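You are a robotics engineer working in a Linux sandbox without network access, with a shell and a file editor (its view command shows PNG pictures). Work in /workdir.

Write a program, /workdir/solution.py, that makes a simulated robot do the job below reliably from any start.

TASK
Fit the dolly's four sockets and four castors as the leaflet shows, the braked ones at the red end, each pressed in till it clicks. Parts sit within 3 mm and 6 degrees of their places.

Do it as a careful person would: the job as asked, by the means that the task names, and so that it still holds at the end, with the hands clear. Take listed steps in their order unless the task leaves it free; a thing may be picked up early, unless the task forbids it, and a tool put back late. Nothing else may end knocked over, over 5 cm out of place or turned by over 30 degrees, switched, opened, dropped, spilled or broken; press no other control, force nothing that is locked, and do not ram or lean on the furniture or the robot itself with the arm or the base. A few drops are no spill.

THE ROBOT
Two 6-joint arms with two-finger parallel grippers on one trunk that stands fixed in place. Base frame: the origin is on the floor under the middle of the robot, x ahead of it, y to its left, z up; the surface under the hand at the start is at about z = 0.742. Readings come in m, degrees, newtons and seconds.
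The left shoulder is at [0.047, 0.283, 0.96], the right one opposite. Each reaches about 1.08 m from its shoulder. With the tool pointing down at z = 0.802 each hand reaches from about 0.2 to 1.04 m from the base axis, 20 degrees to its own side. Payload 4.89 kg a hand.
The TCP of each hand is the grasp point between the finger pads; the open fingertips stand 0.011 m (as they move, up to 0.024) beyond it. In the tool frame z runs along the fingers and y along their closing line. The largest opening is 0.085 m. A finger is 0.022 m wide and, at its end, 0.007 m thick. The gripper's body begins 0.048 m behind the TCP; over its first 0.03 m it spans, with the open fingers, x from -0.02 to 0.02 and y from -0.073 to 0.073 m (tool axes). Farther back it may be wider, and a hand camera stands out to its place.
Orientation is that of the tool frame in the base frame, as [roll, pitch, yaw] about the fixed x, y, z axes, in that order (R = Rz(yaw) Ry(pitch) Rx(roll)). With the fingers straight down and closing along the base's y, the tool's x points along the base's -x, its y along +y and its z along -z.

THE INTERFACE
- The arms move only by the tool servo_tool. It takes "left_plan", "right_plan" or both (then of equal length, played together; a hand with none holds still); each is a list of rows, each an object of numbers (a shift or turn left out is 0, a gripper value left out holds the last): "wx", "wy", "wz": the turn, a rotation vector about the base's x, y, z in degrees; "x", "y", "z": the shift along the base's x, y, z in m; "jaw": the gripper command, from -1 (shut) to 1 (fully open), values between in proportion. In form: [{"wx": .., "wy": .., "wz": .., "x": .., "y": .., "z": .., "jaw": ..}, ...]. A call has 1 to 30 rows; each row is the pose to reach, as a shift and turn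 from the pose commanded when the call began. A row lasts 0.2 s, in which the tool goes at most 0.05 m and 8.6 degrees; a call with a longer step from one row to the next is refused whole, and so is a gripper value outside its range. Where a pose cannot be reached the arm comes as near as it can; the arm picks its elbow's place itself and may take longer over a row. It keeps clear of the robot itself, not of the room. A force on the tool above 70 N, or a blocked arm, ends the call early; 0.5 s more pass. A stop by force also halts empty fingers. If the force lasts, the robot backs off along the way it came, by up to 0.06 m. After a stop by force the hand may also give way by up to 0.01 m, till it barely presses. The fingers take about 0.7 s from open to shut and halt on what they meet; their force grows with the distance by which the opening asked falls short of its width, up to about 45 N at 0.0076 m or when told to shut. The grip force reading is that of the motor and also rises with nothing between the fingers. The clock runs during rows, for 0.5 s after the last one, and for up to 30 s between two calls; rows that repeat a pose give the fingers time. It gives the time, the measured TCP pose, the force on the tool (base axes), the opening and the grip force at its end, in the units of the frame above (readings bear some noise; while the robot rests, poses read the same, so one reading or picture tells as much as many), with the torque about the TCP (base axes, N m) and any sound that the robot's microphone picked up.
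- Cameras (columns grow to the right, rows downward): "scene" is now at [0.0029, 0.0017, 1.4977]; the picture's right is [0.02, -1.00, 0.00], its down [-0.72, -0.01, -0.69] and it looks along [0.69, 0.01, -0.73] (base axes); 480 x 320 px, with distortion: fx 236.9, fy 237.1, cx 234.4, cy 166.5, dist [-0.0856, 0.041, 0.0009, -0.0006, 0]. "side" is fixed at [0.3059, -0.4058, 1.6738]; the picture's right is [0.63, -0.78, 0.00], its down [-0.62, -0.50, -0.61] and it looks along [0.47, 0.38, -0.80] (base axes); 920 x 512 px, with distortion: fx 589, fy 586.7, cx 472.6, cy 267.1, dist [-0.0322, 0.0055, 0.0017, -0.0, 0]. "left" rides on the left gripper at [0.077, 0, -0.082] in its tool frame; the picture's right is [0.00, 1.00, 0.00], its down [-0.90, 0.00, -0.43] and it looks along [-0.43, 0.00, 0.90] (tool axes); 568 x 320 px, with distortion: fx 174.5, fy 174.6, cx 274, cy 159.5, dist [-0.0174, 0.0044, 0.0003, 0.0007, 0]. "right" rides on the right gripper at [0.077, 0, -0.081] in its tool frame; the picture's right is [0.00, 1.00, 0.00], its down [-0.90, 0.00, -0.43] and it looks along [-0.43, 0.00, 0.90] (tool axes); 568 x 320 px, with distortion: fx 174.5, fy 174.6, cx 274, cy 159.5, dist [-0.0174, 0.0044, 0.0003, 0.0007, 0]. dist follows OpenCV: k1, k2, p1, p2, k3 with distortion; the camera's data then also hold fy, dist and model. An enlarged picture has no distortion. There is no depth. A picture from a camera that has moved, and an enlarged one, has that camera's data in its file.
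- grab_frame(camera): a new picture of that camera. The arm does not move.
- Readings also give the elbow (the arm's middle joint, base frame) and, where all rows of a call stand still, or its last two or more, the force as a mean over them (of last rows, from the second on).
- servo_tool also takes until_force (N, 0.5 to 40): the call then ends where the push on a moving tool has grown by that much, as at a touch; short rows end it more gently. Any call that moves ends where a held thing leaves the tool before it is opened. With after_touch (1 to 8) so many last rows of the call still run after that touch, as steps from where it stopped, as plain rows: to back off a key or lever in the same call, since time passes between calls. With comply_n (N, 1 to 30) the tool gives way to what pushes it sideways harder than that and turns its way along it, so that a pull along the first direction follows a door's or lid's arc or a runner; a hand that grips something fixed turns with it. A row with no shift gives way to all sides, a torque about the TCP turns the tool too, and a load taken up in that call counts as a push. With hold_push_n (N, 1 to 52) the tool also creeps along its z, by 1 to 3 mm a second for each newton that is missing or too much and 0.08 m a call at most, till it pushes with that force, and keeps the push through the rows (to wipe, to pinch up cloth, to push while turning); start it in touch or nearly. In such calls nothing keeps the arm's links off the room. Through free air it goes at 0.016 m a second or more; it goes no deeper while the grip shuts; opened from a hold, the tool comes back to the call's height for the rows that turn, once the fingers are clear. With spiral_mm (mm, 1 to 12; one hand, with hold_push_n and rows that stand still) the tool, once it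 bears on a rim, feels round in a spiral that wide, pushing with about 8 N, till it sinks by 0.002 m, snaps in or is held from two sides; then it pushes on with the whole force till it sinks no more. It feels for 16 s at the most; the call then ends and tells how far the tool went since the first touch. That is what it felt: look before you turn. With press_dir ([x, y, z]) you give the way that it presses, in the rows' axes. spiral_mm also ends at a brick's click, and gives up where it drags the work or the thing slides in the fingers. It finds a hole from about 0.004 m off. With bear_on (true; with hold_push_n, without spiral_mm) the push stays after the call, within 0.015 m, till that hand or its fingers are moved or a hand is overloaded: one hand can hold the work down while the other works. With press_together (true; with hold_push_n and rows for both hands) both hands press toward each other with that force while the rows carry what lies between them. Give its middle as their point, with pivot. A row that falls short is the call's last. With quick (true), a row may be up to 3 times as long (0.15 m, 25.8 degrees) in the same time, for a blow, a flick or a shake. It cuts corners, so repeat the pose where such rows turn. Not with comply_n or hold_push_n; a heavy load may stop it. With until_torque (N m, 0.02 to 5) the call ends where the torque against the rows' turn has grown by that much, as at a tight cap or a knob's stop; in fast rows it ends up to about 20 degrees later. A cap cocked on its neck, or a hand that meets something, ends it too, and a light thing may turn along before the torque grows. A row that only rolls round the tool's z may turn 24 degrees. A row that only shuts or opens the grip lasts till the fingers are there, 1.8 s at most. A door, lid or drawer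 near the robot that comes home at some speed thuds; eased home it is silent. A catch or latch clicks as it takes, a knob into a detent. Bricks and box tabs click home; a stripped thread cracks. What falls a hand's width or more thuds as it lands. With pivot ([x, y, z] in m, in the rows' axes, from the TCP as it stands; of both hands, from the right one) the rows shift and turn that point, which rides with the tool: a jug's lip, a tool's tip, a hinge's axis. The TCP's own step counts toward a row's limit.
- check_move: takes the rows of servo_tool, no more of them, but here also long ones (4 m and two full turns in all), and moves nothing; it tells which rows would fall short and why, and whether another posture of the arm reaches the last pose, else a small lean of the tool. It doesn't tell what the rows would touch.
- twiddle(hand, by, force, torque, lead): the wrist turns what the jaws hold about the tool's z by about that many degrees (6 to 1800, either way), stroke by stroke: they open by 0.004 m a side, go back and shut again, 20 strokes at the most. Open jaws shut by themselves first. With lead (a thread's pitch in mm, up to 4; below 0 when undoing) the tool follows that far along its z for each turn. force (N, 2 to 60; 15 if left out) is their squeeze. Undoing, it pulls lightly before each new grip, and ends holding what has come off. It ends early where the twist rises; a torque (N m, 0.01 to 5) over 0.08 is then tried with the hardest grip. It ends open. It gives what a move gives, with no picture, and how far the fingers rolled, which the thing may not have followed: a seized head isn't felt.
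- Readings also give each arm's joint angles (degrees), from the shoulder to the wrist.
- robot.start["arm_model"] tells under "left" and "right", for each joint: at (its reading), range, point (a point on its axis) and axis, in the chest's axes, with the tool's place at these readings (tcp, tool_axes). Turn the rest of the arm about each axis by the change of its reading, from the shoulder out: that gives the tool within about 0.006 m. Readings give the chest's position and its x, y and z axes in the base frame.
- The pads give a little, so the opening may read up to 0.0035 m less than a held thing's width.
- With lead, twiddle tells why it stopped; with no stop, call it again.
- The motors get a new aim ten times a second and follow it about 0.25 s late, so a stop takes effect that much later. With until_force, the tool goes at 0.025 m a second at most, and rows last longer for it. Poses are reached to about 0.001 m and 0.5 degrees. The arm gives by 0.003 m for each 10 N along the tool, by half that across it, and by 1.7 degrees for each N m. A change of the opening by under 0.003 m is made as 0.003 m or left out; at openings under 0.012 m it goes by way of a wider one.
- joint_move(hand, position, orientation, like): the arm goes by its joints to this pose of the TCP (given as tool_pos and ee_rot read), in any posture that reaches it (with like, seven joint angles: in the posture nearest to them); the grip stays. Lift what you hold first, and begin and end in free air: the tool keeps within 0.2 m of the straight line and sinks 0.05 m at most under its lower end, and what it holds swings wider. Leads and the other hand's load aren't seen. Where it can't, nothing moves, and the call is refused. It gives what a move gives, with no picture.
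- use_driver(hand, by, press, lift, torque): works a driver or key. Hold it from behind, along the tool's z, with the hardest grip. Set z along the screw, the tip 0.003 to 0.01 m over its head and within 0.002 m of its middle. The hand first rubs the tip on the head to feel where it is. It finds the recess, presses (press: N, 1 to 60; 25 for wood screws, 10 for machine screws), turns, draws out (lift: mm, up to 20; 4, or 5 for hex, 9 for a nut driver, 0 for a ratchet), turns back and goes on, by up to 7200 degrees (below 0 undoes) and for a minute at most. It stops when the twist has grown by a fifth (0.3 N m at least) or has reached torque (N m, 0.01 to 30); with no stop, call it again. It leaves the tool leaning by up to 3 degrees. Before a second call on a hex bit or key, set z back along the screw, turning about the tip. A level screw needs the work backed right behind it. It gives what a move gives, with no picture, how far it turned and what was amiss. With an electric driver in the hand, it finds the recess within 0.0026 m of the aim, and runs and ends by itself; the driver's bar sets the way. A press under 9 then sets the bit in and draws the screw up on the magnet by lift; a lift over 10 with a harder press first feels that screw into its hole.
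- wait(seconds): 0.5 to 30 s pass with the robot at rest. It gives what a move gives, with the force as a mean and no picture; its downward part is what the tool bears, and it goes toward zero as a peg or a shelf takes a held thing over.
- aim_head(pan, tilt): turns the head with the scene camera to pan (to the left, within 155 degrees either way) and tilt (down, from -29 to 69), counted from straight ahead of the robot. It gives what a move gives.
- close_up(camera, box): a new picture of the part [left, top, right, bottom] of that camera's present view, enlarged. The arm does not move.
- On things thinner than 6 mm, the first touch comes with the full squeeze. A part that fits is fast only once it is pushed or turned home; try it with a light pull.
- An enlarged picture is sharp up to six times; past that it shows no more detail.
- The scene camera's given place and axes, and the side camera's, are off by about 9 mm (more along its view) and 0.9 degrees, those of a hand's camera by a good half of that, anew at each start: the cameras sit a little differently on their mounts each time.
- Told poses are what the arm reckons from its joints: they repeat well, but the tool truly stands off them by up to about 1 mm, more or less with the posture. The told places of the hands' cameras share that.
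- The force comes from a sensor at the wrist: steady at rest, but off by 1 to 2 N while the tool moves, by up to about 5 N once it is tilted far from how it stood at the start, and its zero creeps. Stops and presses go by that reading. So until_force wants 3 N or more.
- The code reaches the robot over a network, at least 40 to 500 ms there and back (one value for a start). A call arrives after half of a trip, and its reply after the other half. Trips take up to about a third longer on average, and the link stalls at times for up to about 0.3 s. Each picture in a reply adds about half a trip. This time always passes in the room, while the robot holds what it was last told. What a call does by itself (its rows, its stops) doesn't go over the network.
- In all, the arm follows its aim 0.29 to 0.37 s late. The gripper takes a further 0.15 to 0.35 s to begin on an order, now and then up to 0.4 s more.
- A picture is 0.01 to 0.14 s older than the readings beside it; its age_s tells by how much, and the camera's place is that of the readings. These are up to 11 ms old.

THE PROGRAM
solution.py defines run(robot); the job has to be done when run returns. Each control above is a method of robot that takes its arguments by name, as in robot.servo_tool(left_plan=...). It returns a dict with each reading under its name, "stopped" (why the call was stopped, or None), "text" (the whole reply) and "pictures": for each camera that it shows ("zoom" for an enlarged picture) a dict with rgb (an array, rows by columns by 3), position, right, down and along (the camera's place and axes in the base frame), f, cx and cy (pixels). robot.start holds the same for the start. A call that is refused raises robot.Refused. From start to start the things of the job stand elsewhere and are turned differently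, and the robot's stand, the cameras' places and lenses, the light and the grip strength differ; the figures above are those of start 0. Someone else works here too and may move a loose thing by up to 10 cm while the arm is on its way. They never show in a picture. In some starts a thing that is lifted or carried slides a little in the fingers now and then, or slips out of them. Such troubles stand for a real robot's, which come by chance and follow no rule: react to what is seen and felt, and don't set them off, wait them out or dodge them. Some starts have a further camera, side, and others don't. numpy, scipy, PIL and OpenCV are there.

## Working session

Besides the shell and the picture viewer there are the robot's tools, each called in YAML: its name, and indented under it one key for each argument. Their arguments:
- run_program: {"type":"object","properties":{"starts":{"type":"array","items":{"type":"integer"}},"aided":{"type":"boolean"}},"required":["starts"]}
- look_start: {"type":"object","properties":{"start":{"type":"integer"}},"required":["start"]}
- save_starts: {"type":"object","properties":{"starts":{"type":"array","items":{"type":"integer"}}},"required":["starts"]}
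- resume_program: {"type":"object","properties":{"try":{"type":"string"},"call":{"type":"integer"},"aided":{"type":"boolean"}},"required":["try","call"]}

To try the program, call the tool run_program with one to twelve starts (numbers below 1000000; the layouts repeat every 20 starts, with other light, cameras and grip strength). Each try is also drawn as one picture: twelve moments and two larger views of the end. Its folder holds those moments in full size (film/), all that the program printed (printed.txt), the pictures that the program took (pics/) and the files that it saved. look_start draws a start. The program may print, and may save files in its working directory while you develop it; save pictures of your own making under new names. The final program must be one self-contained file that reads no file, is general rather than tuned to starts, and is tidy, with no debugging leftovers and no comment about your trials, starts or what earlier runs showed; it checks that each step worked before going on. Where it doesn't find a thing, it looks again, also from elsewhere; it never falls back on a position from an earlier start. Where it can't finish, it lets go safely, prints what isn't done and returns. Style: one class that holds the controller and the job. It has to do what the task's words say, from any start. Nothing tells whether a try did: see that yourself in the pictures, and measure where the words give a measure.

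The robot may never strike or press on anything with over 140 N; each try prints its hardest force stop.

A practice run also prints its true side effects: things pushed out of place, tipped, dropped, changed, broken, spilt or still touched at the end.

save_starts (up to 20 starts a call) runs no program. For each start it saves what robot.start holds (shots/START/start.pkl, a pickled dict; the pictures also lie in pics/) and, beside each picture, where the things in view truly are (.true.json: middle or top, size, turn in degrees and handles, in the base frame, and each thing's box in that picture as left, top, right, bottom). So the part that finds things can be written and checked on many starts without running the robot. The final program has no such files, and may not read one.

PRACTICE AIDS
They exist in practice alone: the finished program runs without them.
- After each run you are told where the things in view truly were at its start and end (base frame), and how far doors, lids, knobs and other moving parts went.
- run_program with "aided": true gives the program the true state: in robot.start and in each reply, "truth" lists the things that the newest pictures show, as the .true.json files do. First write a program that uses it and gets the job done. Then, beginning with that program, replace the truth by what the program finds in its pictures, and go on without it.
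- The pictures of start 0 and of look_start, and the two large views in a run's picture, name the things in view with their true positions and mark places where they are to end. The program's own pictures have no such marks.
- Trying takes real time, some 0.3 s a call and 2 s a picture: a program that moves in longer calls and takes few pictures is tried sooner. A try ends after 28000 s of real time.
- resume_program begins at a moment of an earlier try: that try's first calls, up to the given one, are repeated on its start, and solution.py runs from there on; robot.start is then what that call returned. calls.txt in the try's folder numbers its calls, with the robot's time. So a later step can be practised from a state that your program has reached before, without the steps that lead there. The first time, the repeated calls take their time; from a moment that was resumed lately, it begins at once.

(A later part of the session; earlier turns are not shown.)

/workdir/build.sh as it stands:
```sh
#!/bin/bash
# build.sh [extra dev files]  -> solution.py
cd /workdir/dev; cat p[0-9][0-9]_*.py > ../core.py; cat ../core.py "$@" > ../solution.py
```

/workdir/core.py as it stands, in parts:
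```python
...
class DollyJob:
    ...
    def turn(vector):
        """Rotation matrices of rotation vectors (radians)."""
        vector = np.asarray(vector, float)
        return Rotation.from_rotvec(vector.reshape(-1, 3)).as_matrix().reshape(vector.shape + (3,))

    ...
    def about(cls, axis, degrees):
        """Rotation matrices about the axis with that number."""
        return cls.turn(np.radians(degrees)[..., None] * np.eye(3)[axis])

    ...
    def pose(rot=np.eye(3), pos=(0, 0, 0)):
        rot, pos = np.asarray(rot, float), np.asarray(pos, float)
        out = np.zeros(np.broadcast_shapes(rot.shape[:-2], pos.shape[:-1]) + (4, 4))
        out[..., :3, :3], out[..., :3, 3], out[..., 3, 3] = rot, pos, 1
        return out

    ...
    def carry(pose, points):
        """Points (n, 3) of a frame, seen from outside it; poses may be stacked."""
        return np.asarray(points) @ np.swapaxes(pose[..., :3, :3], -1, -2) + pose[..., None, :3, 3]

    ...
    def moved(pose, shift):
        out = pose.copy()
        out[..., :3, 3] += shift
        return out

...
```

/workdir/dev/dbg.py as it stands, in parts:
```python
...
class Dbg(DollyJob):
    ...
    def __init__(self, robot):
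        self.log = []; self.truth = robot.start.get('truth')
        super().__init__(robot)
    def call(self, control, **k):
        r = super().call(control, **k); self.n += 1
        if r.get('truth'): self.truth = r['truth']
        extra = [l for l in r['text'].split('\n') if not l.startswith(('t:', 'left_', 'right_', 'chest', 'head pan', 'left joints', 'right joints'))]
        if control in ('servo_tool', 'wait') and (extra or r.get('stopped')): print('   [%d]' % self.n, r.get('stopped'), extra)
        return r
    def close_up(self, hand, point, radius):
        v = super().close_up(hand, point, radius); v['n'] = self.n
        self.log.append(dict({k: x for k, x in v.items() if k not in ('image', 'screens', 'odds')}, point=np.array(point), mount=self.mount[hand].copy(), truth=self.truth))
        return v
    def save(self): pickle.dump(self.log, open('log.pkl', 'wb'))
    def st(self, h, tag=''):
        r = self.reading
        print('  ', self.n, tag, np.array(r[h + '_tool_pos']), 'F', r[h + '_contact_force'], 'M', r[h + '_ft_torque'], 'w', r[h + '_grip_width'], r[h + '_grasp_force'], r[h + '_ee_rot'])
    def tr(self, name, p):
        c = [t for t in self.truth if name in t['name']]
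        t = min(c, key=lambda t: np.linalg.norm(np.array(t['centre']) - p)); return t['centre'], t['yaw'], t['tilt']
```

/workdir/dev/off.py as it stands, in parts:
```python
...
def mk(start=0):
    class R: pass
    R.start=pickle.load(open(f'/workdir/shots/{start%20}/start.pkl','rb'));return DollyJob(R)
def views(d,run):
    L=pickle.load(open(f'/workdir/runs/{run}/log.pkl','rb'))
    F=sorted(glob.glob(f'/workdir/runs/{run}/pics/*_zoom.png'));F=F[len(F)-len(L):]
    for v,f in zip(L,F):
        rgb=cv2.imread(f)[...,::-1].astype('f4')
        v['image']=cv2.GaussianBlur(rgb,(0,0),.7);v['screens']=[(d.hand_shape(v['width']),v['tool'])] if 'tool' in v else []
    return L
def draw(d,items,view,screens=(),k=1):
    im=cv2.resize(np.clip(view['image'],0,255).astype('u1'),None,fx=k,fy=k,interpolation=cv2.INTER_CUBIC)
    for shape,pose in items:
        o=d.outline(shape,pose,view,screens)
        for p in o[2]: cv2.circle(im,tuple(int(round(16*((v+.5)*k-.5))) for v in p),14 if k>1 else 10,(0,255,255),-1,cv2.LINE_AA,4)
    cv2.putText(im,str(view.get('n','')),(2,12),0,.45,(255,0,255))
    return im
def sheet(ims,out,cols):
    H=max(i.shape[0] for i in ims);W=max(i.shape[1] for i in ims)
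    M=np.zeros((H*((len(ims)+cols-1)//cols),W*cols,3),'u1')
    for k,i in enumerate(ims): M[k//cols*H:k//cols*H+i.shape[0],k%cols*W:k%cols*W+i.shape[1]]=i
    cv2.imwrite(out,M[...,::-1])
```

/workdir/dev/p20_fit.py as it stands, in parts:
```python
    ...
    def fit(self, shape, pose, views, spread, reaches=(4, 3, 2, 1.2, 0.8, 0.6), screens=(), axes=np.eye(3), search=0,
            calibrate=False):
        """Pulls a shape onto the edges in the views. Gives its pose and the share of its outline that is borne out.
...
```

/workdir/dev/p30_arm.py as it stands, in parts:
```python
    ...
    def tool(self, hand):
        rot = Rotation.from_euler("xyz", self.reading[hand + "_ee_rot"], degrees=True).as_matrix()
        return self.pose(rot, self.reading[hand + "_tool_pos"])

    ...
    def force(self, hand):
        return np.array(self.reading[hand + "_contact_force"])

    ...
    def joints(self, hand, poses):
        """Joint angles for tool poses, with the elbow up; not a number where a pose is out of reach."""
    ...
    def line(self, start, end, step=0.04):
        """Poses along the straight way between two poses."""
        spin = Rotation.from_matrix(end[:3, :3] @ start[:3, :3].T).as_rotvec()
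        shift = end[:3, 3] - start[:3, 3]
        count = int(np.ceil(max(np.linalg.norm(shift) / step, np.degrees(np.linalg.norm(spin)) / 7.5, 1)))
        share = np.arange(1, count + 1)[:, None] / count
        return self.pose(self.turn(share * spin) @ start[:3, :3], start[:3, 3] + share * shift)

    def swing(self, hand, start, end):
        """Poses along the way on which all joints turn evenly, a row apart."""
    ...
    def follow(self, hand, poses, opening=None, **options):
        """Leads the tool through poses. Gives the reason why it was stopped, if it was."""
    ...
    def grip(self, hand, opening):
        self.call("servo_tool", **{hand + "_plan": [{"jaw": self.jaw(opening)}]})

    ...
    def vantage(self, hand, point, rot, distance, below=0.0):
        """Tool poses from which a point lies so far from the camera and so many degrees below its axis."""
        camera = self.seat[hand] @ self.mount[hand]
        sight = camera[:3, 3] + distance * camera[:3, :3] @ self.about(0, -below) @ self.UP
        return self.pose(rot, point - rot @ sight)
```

View /workdir/tmp/a.png

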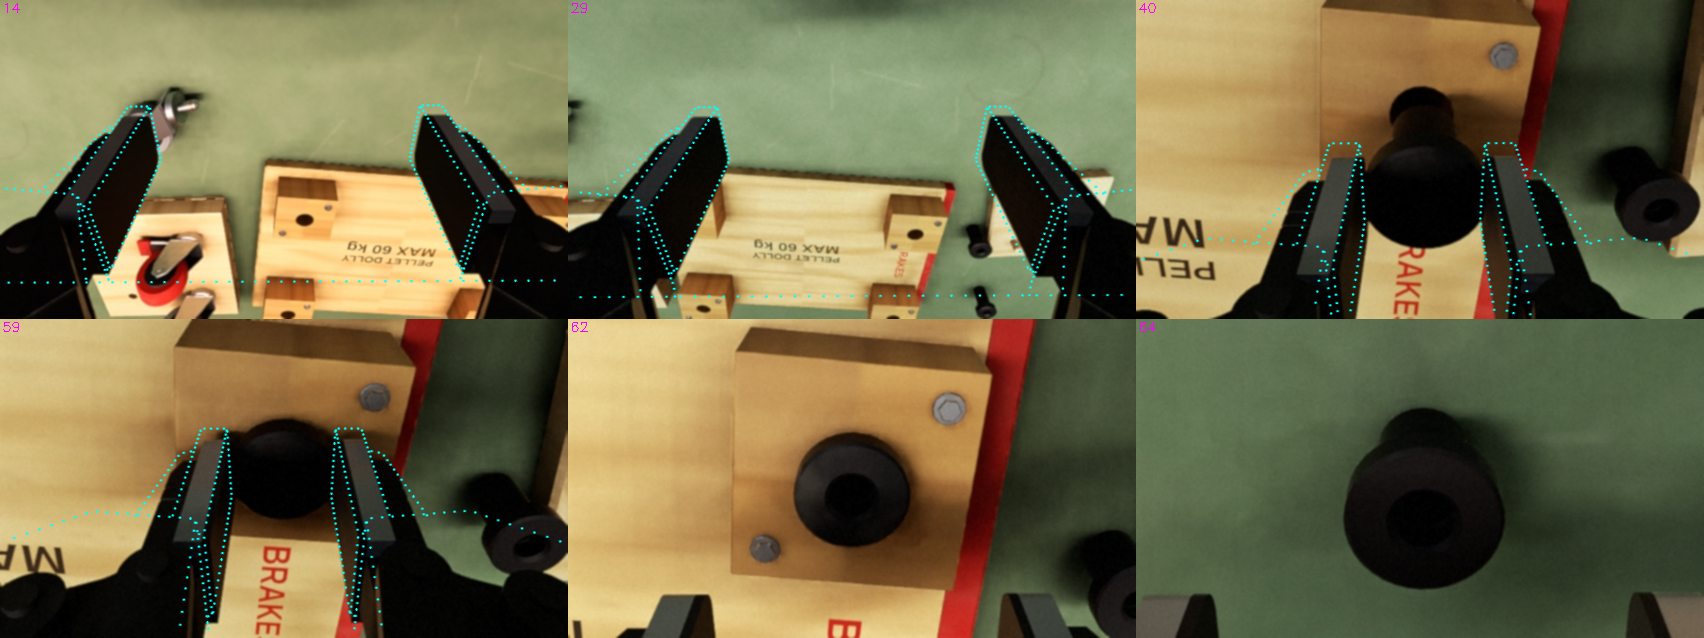

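```bash
cd /workdir; python3 - <<'E'
s=open('dev/dbg.py').read()
s=s.replace("if not l.startswith(('t:',","if not l.startswith(('stop', 't:',").replace("r.get('stopped'), extra)","(r.get('stopped') or '')[:75], extra)")
s=s.replace("print('  ', self.n, tag, np.array(r[h + '_tool_pos']), 'F', r[h + '_contact_force'], 'M', r[h + '_ft_torque'], 'w', r[h + '_grip_width'], r[h + '_grasp_force'], r[h + '_ee_rot'])","print(' ', self.n, tag, np.array(r[h + '_tool_pos']), 'F', np.round(r[h + '_contact_force']).astype(int), 'M', np.round(r[h + '_ft_torque'], 1), 'w', r[h + '_grip_width'])")
open('dev/dbg.py','w').write(s)
E
cat > dev/exp4.py <<'E'
def run(robot):
    d=Dbg(robot)
    try: job(d)
    finally: d.save()
class Dbg0(Dbg): pass
def job(d):
    def go(h,T,**k): return d.follow(h,d.swing(h,d.tool(h),T),**k)
    def ln(h,T,step=0.04,**k): return d.follow(h,d.line(d.tool(h),T,step),**k)
    def R(yaw,tilt=0): return d.about(2,yaw)@d.about(1,-tilt)@d.DOWN
    d.mount['right']=d.pose(d.turn(np.radians([-.17,.017,.3176])),[.0004,.0016,.0028]);d.mount['left']=d.pose(d.turn(np.radians([-.325,.156,.121])),[-.0006,.0041,.0104])
    hole=np.array([.7111,.1660,.784]);h='left'
    T=d.pose(d.DOWN,hole+[0,0,.008+.024])
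    go(h,d.moved(T,[0,0,.05]),opening=0);ln(h,d.moved(T,[0,0,.005]));ln(h,d.moved(T,[0,0,-.005]),.004,until_force=5);d.st(h,'touch')
    for i in range(9): d.call('servo_tool',left_plan=[{'z':-.002}]*3);d.st(h)
    d.call('servo_tool',left_plan=[{'z':.04}]*3);go(h,d.pose(d.DOWN,[.42,.5,1.05]),opening=.085)
    h='right';C=d.shapes['plain'];S=d.shapes['socket'];top=hole+[0,0,.008]
    def look(C,Rc,c):
        V=[]
        for yaw in(0,-90):
            go(h,d.vantage(h,np.array(c),R(yaw),.22,0),opening=.085);V.append(d.close_up(h,c,.06))
        P,s=d.fit(C,d.pose(Rc,c-Rc@C['middle']),V,[.01,.01,.01,5,5,5],search=5);print('castor',P[:3,3],s);return P
    def insert(C,G,yaw,steps):
        goal=d.pose(d.about(2,yaw),top);T=goal@G
        print(d.joints(h,T));go(h,d.moved(T,[0,0,.09]));ln(h,d.moved(T,[0,0,.03]))
        v=d.close_up(h,top+[0,0,.04],.06)
        P,s=d.fit(C,d.tool(h)@np.linalg.inv(G),[v],[.003,.003,.003,5,5,5]);G2=np.linalg.inv(P)@d.tool(h);E=G2@np.linalg.inv(G);print('held',E[:3,3],Rotation.from_matrix(E[:3,:3]).as_rotvec(degrees=True),s)
        Q,s=d.fit(S,d.pose(np.eye(3),hole),[v],[.003,.003,.003,.1,.1,.1],screens=[(C,P)]);print('sock',Q[:3,3],s)
        goal[:3,3]=Q[:3,3]+[0,0,.008];T=goal@G2;print('goal',T[:3,3])
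        ln(h,d.moved(T,[0,0,.02]));ln(h,d.moved(T,[0,0,.02]));d.st(h,'over')
        ln(h,d.moved(T,[0,0,-.003]),.004,until_force=5);d.st(h,'touch');print(d.tr('castor',top+[0,0,.03]))
        for i in range(steps): d.call('servo_tool',right_plan=[{'z':-.002}]*3);d.st(h)
        print(d.tr('castor',top+[0,0,.03]));return T
    P=look(C,d.about(2,15)@d.about(0,90),np.array([.583,-.219,.757]))
    best=None
    for flip in(0,180):
        G=d.pose(d.about(0,-45)@d.about(2,90+flip)@d.DOWN,[.017,0,.0397]);G=G@d.pose(np.eye(3),[0,0,-.015]);T=P@G
        print(T[:3,2],T[:3,0],T[:3,3],d.joints(h,T))
        if T[2,0]>0: best=G
    G=best;T=P@G
    go(h,T@d.pose(np.eye(3),[0,0,-.06]),opening=.075);ln(h,T);d.st(h,'at');d.grip(h,0);d.st(h,'grip');ln(h,d.moved(T,[0,0,.12]));d.st(h,'lift')
    yaw=max(range(0,360,30),key=lambda y:(d.pose(d.about(2,y))@G)[:3,2]@[.7,.7,0])
    T=insert(C,G,yaw,10)
    d.close_up(h,top+[0,0,.03],.06)
    d.call('servo_tool',right_plan=[{'z':.0003*d.force(h)[2]}]*3);d.st(h,'unload');d.grip(h,.075);d.st(h,'open');ln(h,d.tool(h)@d.pose(np.eye(3),[0,0,-.06]));d.close_up(h,top+[0,0,.03],.06);print(d.tr('castor',top+[0,0,.03]))
E
python3 - <<'E'
s=open('/workdir/dev/dbg.py').read()
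s=s.replace("        super().__init__(robot)\n","""        if not all(h in robot.start.get('pictures', {}) for h in ('left', 'right', 'scene')):
            st = dict(robot.grab_frame(camera='scene')); pics = dict(st['pictures'])
            for h in ('left', 'right'): pics.update(robot.grab_frame(camera=h)['pictures'])
            st.update(robot.wait(seconds=0.5)); st['pictures'] = pics
            class Shim:
                start = st
                def __getattr__(s, k): return getattr(robot, k)
            super().__init__(Shim())
        else: super().__init__(robot)
""")
open('/workdir/dev/dbg.py','w').write(s)
E
./build.sh dbg.py exp4.py
```

```text
(no output)
```

resume_program:
  try: "runs/006_start0"
  call: 80
  aided: true

```text
start 0: the program ran to its end; ended at 212 s after 47 calls; force stops 1, the hardest at 70 N; side effects: none; picture: runs/007_start0/film.png
truly, at the start (base frame, m): dolly board middle [0.782, 0.033, 0.763], turned -96.0 degrees; castor socket middle [0.757, 0.428, 0.758], turned -34.0 degrees; castor socket middle [0.818, 0.44, 0.758], turned 110.0 degrees; castor socket middle [0.756, 0.25, 0.758], turned 127.0 degrees; castor socket middle [0.888, 0.279, 0.758], turned -102.0 degrees; braked castor middle [0.741, -0.232, 0.789], turned -88.0 degrees; braked castor middle [0.903, -0.429, 0.756], turned 72.0 degrees; plain castor middle [0.844, -0.221, 0.789], turned -88.0 degrees; plain castor middle [0.583, -0.219, 0.757], turned 15.0 degrees; socket holder middle [0.725, 0.329, 0.756], turned -86.0 degrees; castor holder middle [0.794, -0.254, 0.754], turned -88.0 degrees
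truly, at the end (base frame, m): dolly board middle [0.782, 0.033, 0.763], turned -96.0 degrees; castor socket middle [0.711, 0.166, 0.776], turned -35.0 degrees; castor socket middle [0.818, 0.44, 0.758], turned 110.0 degrees; castor socket middle [0.756, 0.25, 0.758], turned 127.0 degrees; castor socket middle [0.88, 0.148, 0.776], turned -103.0 degrees; braked castor middle [0.903, -0.429, 0.756], turned 72.0 degrees; plain castor middle [0.844, -0.221, 0.789], turned -88.0 degrees; plain castor middle [0.51, 0.126, 0.757], turned 97.0 degrees; socket holder middle [0.725, 0.329, 0.756], turned -86.0 degrees
 0.1663 0.8172] F [-2  0  6] M [ 0.1 -0.1  0. ] w 0.0
  5  [0.7114 0.1663 0.8172] F [-3  0 10] M [ 0.1 -0.   0. ] w 0.0
  6  [0.7114 0.1663 0.8171] F [-4  0 14] M [0.1 0.  0. ] w 0.0
  7  [0.7114 0.1663 0.817 ] F [-5  0 18] M [0.2 0.  0. ] w 0.0
   [8]  ['heard: snap']
  8  [0.711  0.1665 0.816 ] F [-7  2 21] M [0.1 0.  0. ] w 0.0
  9  [0.7109 0.1664 0.8159] F [-7  4 25] M [0.1 0.1 0. ] w 0.0
  10  [0.7109 0.1664 0.8159] F [-8  4 29] M [0.1 0.2 0. ] w 0.0
  11  [0.711  0.1664 0.8159] F [-9  5 33] M [0.1 0.2 0. ] w 0.0
  12  [0.7111 0.1664 0.8159] F [-10   5  37] M [0.1 0.2 0. ] w 0.0
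castor [ 0.565  -0.1998  0.7593] 0.7169790833071982
[-0.1971  0.7109 -0.6751] [ 0.1582 -0.6566 -0.7375] [ 0.5944 -0.2446  0.7674] [ -12.973    36.9219  108.5009  117.9069  130.425  -127.4592]
[-0.1971  0.7109 -0.6751] [-0.1582  0.6566  0.7375] [ 0.5944 -0.2446  0.7674] [-12.973   36.9219 108.5009 117.9069 130.425   52.5408]
  20 at [ 0.5937 -0.2435  0.7666] F [-1 -2  1] M [ 0.1 -0.1 -0.1] w 0.0752
  21 grip [ 0.5939 -0.2437  0.7668] F [ 0 -1  1] M [ 0.1 -0.1 -0.1] w 0.05
  22 lift [ 0.5948 -0.2449  0.888 ] F [-1 -1 -1] M [ 0.  -0.  -0.1] w 0.05
[ 35.4432  52.9284  81.2778 179.0768  86.1539   3.8547]
held [-0.0001 -0.0013 -0.0021] [-1.3998  0.2491  0.6735] 0.7263466810654461
sock [0.7119 0.1663 0.7829] 0.6480475188067711
goal [0.6941 0.1757 0.8388]
  27 over [0.6938 0.1762 0.8587] F [1 0 1] M [-0.2  0.3 -0. ] w 0.05
   [28] stopped in row 3 (right hand): the force on the tool changed by as much as  []
  28 touch [0.6938 0.1761 0.8586] F [1 1 2] M [-0.2  0.2 -0. ] w 0.05
([0.706, 0.179, 0.833], 121.0, 2)
  29  [0.6935 0.1767 0.8585] F [0 2 5] M [-0.2  0.2 -0. ] w 0.05
  30  [0.6931 0.1767 0.8584] F [0 1 9] M [-0.3  0.1 -0.1] w 0.05
  31  [0.6933 0.1764 0.8584] F [-2  2 12] M [-0.2  0.1 -0. ] w 0.05
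  32  [0.693  0.1766 0.8582] F [-1  0 15] M [-0.2  0.  -0. ] w 0.05
  33  [0.6931 0.1765 0.8582] F [ 0  1 18] M [-0.2  0.   0. ] w 0.05
  34  [0.6932 0.1767 0.858 ] F [ 0  1 22] M [-0.2 -0.1  0.1] w 0.05
  35  [0.6931 0.1766 0.858 ] F [ 0  1 23] M [-0.2 -0.1  0.1] w 0.05
  36  [0.6932 0.1767 0.8579] F [ 0  1 26] M [-0.2 -0.1  0.1] w 0.05
  37  [0.692  0.1787 0.8556] F [-4  5 26] M [-0.  -0.1  0.1] w 0.05
  38  [0.6913 0.1796 0.853 ] F [-4  4 22] M [0.1 0.  0.2] w 0.0497
([0.704, 0.181, 0.831], 120.0, 7)
  40 unload [0.6919 0.1788 0.8504] F [-4  6 10] M [-0.   0.2  0. ] w 0.0493
  41 open [0.6918 0.1788 0.8504] F [-1  1  2] M [-0.1  0.2  0. ] w 0.0752
([0.711, 0.166, 0.776], -35.0, 0)
```

```bash
cd /workdir; cat > tmp/t.py <<'E'
import sys;sys.path.insert(0,'dev')
from off import *
d=mk();V=views(d,'007_start0');v=V[2];d.mount['right']=v['mount']
print(v['n'],[t for t in v['truth'] if 'plain' in t['name']])
C=d.shapes['plain'];S=d.shapes['socket']
G=d.pose(d.about(0,-45)@d.about(2,90+180)@d.DOWN,[.017,0,.0397])@d.pose(np.eye(3),[0,0,-.015])
P0=v['tool']@np.linalg.inv(G)
P,s=d.fit(C,P0,[v],[.003,.003,.003,5,5,5]);print(s,d.carry(P,[C['middle'],[0,0,-.017]]),d.carry(P0,[C['middle'],[0,0,-.017]]),P[:3,2],P0[:3,2])
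Q,s=d.fit(S,d.pose(np.eye(3),[.7111,.166,.784]),[v],[.003,.003,.003,.1,.1,.1],screens=[(C,P)])
sheet([draw(d,[(C,P),(S,Q)],v,k=2),draw(d,[],V[3],k=1)],'tmp/a.png',2)
E
rm tmp/a.png; python3 tmp/t.py
```

```text
25 [{'name': 'plain castor', 'centre': [0.844, -0.221, 0.789], 'size': [0.058, 0.032, 0.082], 'yaw': -88.0, 'tilt': 0, 'foot_top_z': [0.748, 0.83]}, {'name': 'plain castor', 'centre': [0.705, 0.177, 0.847], 'size': [0.058, 0.032, 0.082], 'yaw': 120.0, 'tilt': 0, 'foot_top_z': [0.805, 0.888]}]
0.7263466810654461 [[0.7043 0.1772 0.8482]
 [0.7096 0.1653 0.8073]] [[0.7047 0.1774 0.846 ]
 [0.7112 0.1659 0.8052]] [0.0246 0.0132 0.9996] [0.0012 0.005  1.    ]
```

View /workdir/tmp/a.png

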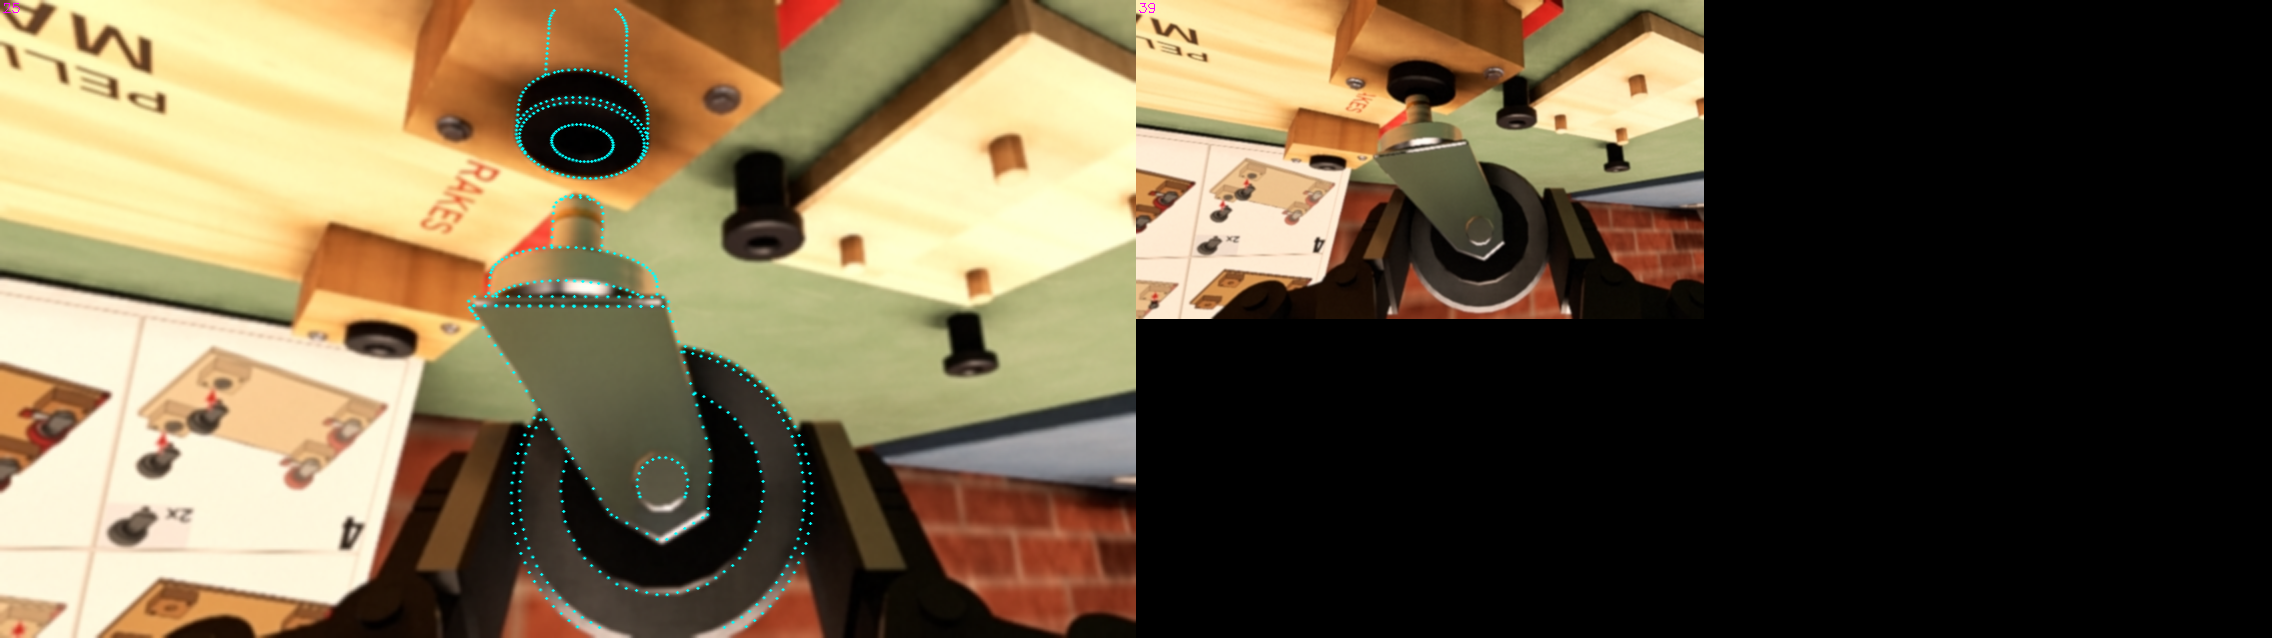

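```bash
cd /workdir; sed -n '106,114p' runs/007_start0/calls.txt | tr '\n' ';'; cat > dev/exp5.py <<'E'
def run(robot):
    d=Dbg(robot)
    try: job(d)
    finally: d.save()
def job(d):
    def go(h,T,**k): return d.follow(h,d.swing(h,d.tool(h),T),**k)
    def ln(h,T,step=0.04,**k): return d.follow(h,d.line(d.tool(h),T,step),**k)
    d.mount['right']=d.pose(d.turn(np.radians([-.17,.017,.3176])),[.0004,.0016,.0028])
    h='right';top=np.array([.7111,.166,.792]);d.st(h,'start');t0=d.reading['t']
    d.call('servo_tool',right_plan=[{}]*3,hold_push_n=10,spiral_mm=5,press_dir=[0,0,-1]);d.st(h,'spiral');print(d.reading['t']-t0,d.tr('plain',top+[0,0,.03]))
    d.call('servo_tool',right_plan=[{'z':.0003*d.force(h)[2]}]*3);d.st(h,'unload');d.grip(h,.075);d.st(h,'open');ln(h,d.tool(h)@d.pose(np.eye(3),[0,0,-.06]));d.close_up(h,top+[0,0,.03],.06);c=d.tr('plain',top+[0,0,.03]);print(c)
    ax=d.about(2,c[1])[:,0];T=d.pose(d.about(2,c[1]-180)@d.DOWN,top+.017*ax+[0,0,.0647+.024]);print(d.joints(h,T))
    ln(h,d.moved(d.tool(h),[0,0,.03]),opening=0);go(h,d.moved(T,[0,0,.02]));ln(h,d.moved(T,[0,0,.005]));ln(h,d.moved(T,[0,0,-.005]),.004,until_force=5);d.st(h,'touch')
    for i in range(8):
        r=d.call('servo_tool',right_plan=[{'z':-.003}]*3);d.st(h)
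        if 'heard' in r['text'] or r['stopped']: break
    d.call('servo_tool',right_plan=[{'z':.04}]*3);d.close_up(h,top+[0,0,.03],.06);print(d.tr('plain',top+[0,0,.03]))
E
./build.sh dbg.py exp5.py
```

```text
106 180.2 s servo_tool;107 185.1 s servo_tool;108 186.5 s servo_tool;109 186.8 s close_up;110 188.2 s servo_tool;111 189.5 s servo_tool;112 190.8 s servo_tool;113 192.3 s servo_tool;114 193.8 s servo_tool;
```

resume_program:
  try: "runs/007_start0"
  call: 112
  aided: true

```text
start 0: the program ran to its end; ended at 226 s after 23 calls; force stops 0; side effects: none; picture: runs/008_start0/film.png
truly, at the start (base frame, m): dolly board middle [0.782, 0.033, 0.763], turned -96.0 degrees; castor socket middle [0.757, 0.428, 0.758], turned -34.0 degrees; castor socket middle [0.818, 0.44, 0.758], turned 110.0 degrees; castor socket middle [0.756, 0.25, 0.758], turned 127.0 degrees; castor socket middle [0.888, 0.279, 0.758], turned -102.0 degrees; braked castor middle [0.741, -0.232, 0.789], turned -88.0 degrees; braked castor middle [0.903, -0.429, 0.756], turned 72.0 degrees; plain castor middle [0.844, -0.221, 0.789], turned -88.0 degrees; plain castor middle [0.583, -0.219, 0.757], turned 15.0 degrees; socket holder middle [0.725, 0.329, 0.756], turned -86.0 degrees; castor holder middle [0.794, -0.254, 0.754], turned -88.0 degrees
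truly, at the end (base frame, m): dolly board middle [0.782, 0.033, 0.763], turned -96.0 degrees; castor socket middle [0.711, 0.166, 0.776], turned -35.0 degrees; castor socket middle [0.818, 0.44, 0.758], turned 110.0 degrees; castor socket middle [0.756, 0.25, 0.758], turned 127.0 degrees; castor socket middle [0.88, 0.148, 0.776], turned -103.0 degrees; braked castor middle [0.741, -0.232, 0.789], turned -88.0 degrees; braked castor middle [0.903, -0.429, 0.756], turned 72.0 degrees; plain castor middle [0.844, -0.221, 0.789], turned -88.0 degrees; plain castor middle [0.704, 0.178, 0.815], turned 120.0 degrees; socket holder middle [0.725, 0.329, 0.756], turned -86.0 degrees; dolly leaflet middle [1.098, -0.029, 0.875], turned -95.0 degrees
  0 start [0.6938 0.1761 0.8588] F [0 0 2] M [-0.1  0.2  0. ] w 0.05
   [1] stopped in row 3 (right hand): it sank and bears again, or is held from two ['the right tool went since the first touch: [-0.0014, -0.0002, -0.0178]']
  1 spiral [0.6919 0.1759 0.8407] F [1 1 2] M [-0.2  0.3  0. ] w 0.05
5.299999999999983 ([0.704, 0.178, 0.815], 120.0, 2)
  2 unload [0.692  0.176  0.8412] F [1 1 1] M [-0.2  0.3 -0. ] w 0.05
  3 open [0.692  0.176  0.8411] F [1 1 2] M [-0.2  0.2 -0. ] w 0.0756
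([0.704, 0.178, 0.815], 120.0, 2)
[34.3088 62.9704 31.4836 94.4539 90.     94.3088]
   [9] stopped in row 4 (right hand): the force on the tool changed by as much as  []
  9 touch [0.7026 0.1807 0.88  ] F [0 0 2] M [0.  0.1 0. ] w 0.0
  10  [0.7027 0.1809 0.88  ] F [0 0 6] M [-0.1  0.1 -0. ] w 0.0
  11  [0.7028 0.1811 0.88  ] F [ 0  0 12] M [-0.1  0.1  0. ] w 0.0
  12  [0.703  0.1816 0.88  ] F [ 0  0 17] M [-0.1  0.2  0. ] w 0.0
  13  [0.7032 0.1812 0.8799] F [-2  0 22] M [-0.1  0.1  0. ] w 0.0
  14  [0.7029 0.1824 0.88  ] F [-2  0 26] M [-0.  0. -0.] w 0.0
  15  [0.703  0.1817 0.8799] F [-4 -1 31] M [-0.1  0.1 -0. ] w 0.0
  16  [0.7027 0.1822 0.8798] F [-3 -1 36] M [-0.1  0.1 -0. ] w 0.0
  17  [0.703  0.1824 0.8796] F [-4 -1 41] M [-0.1  0.1 -0. ] w 0.0
([0.704, 0.178, 0.815], 120.0, 2)
```

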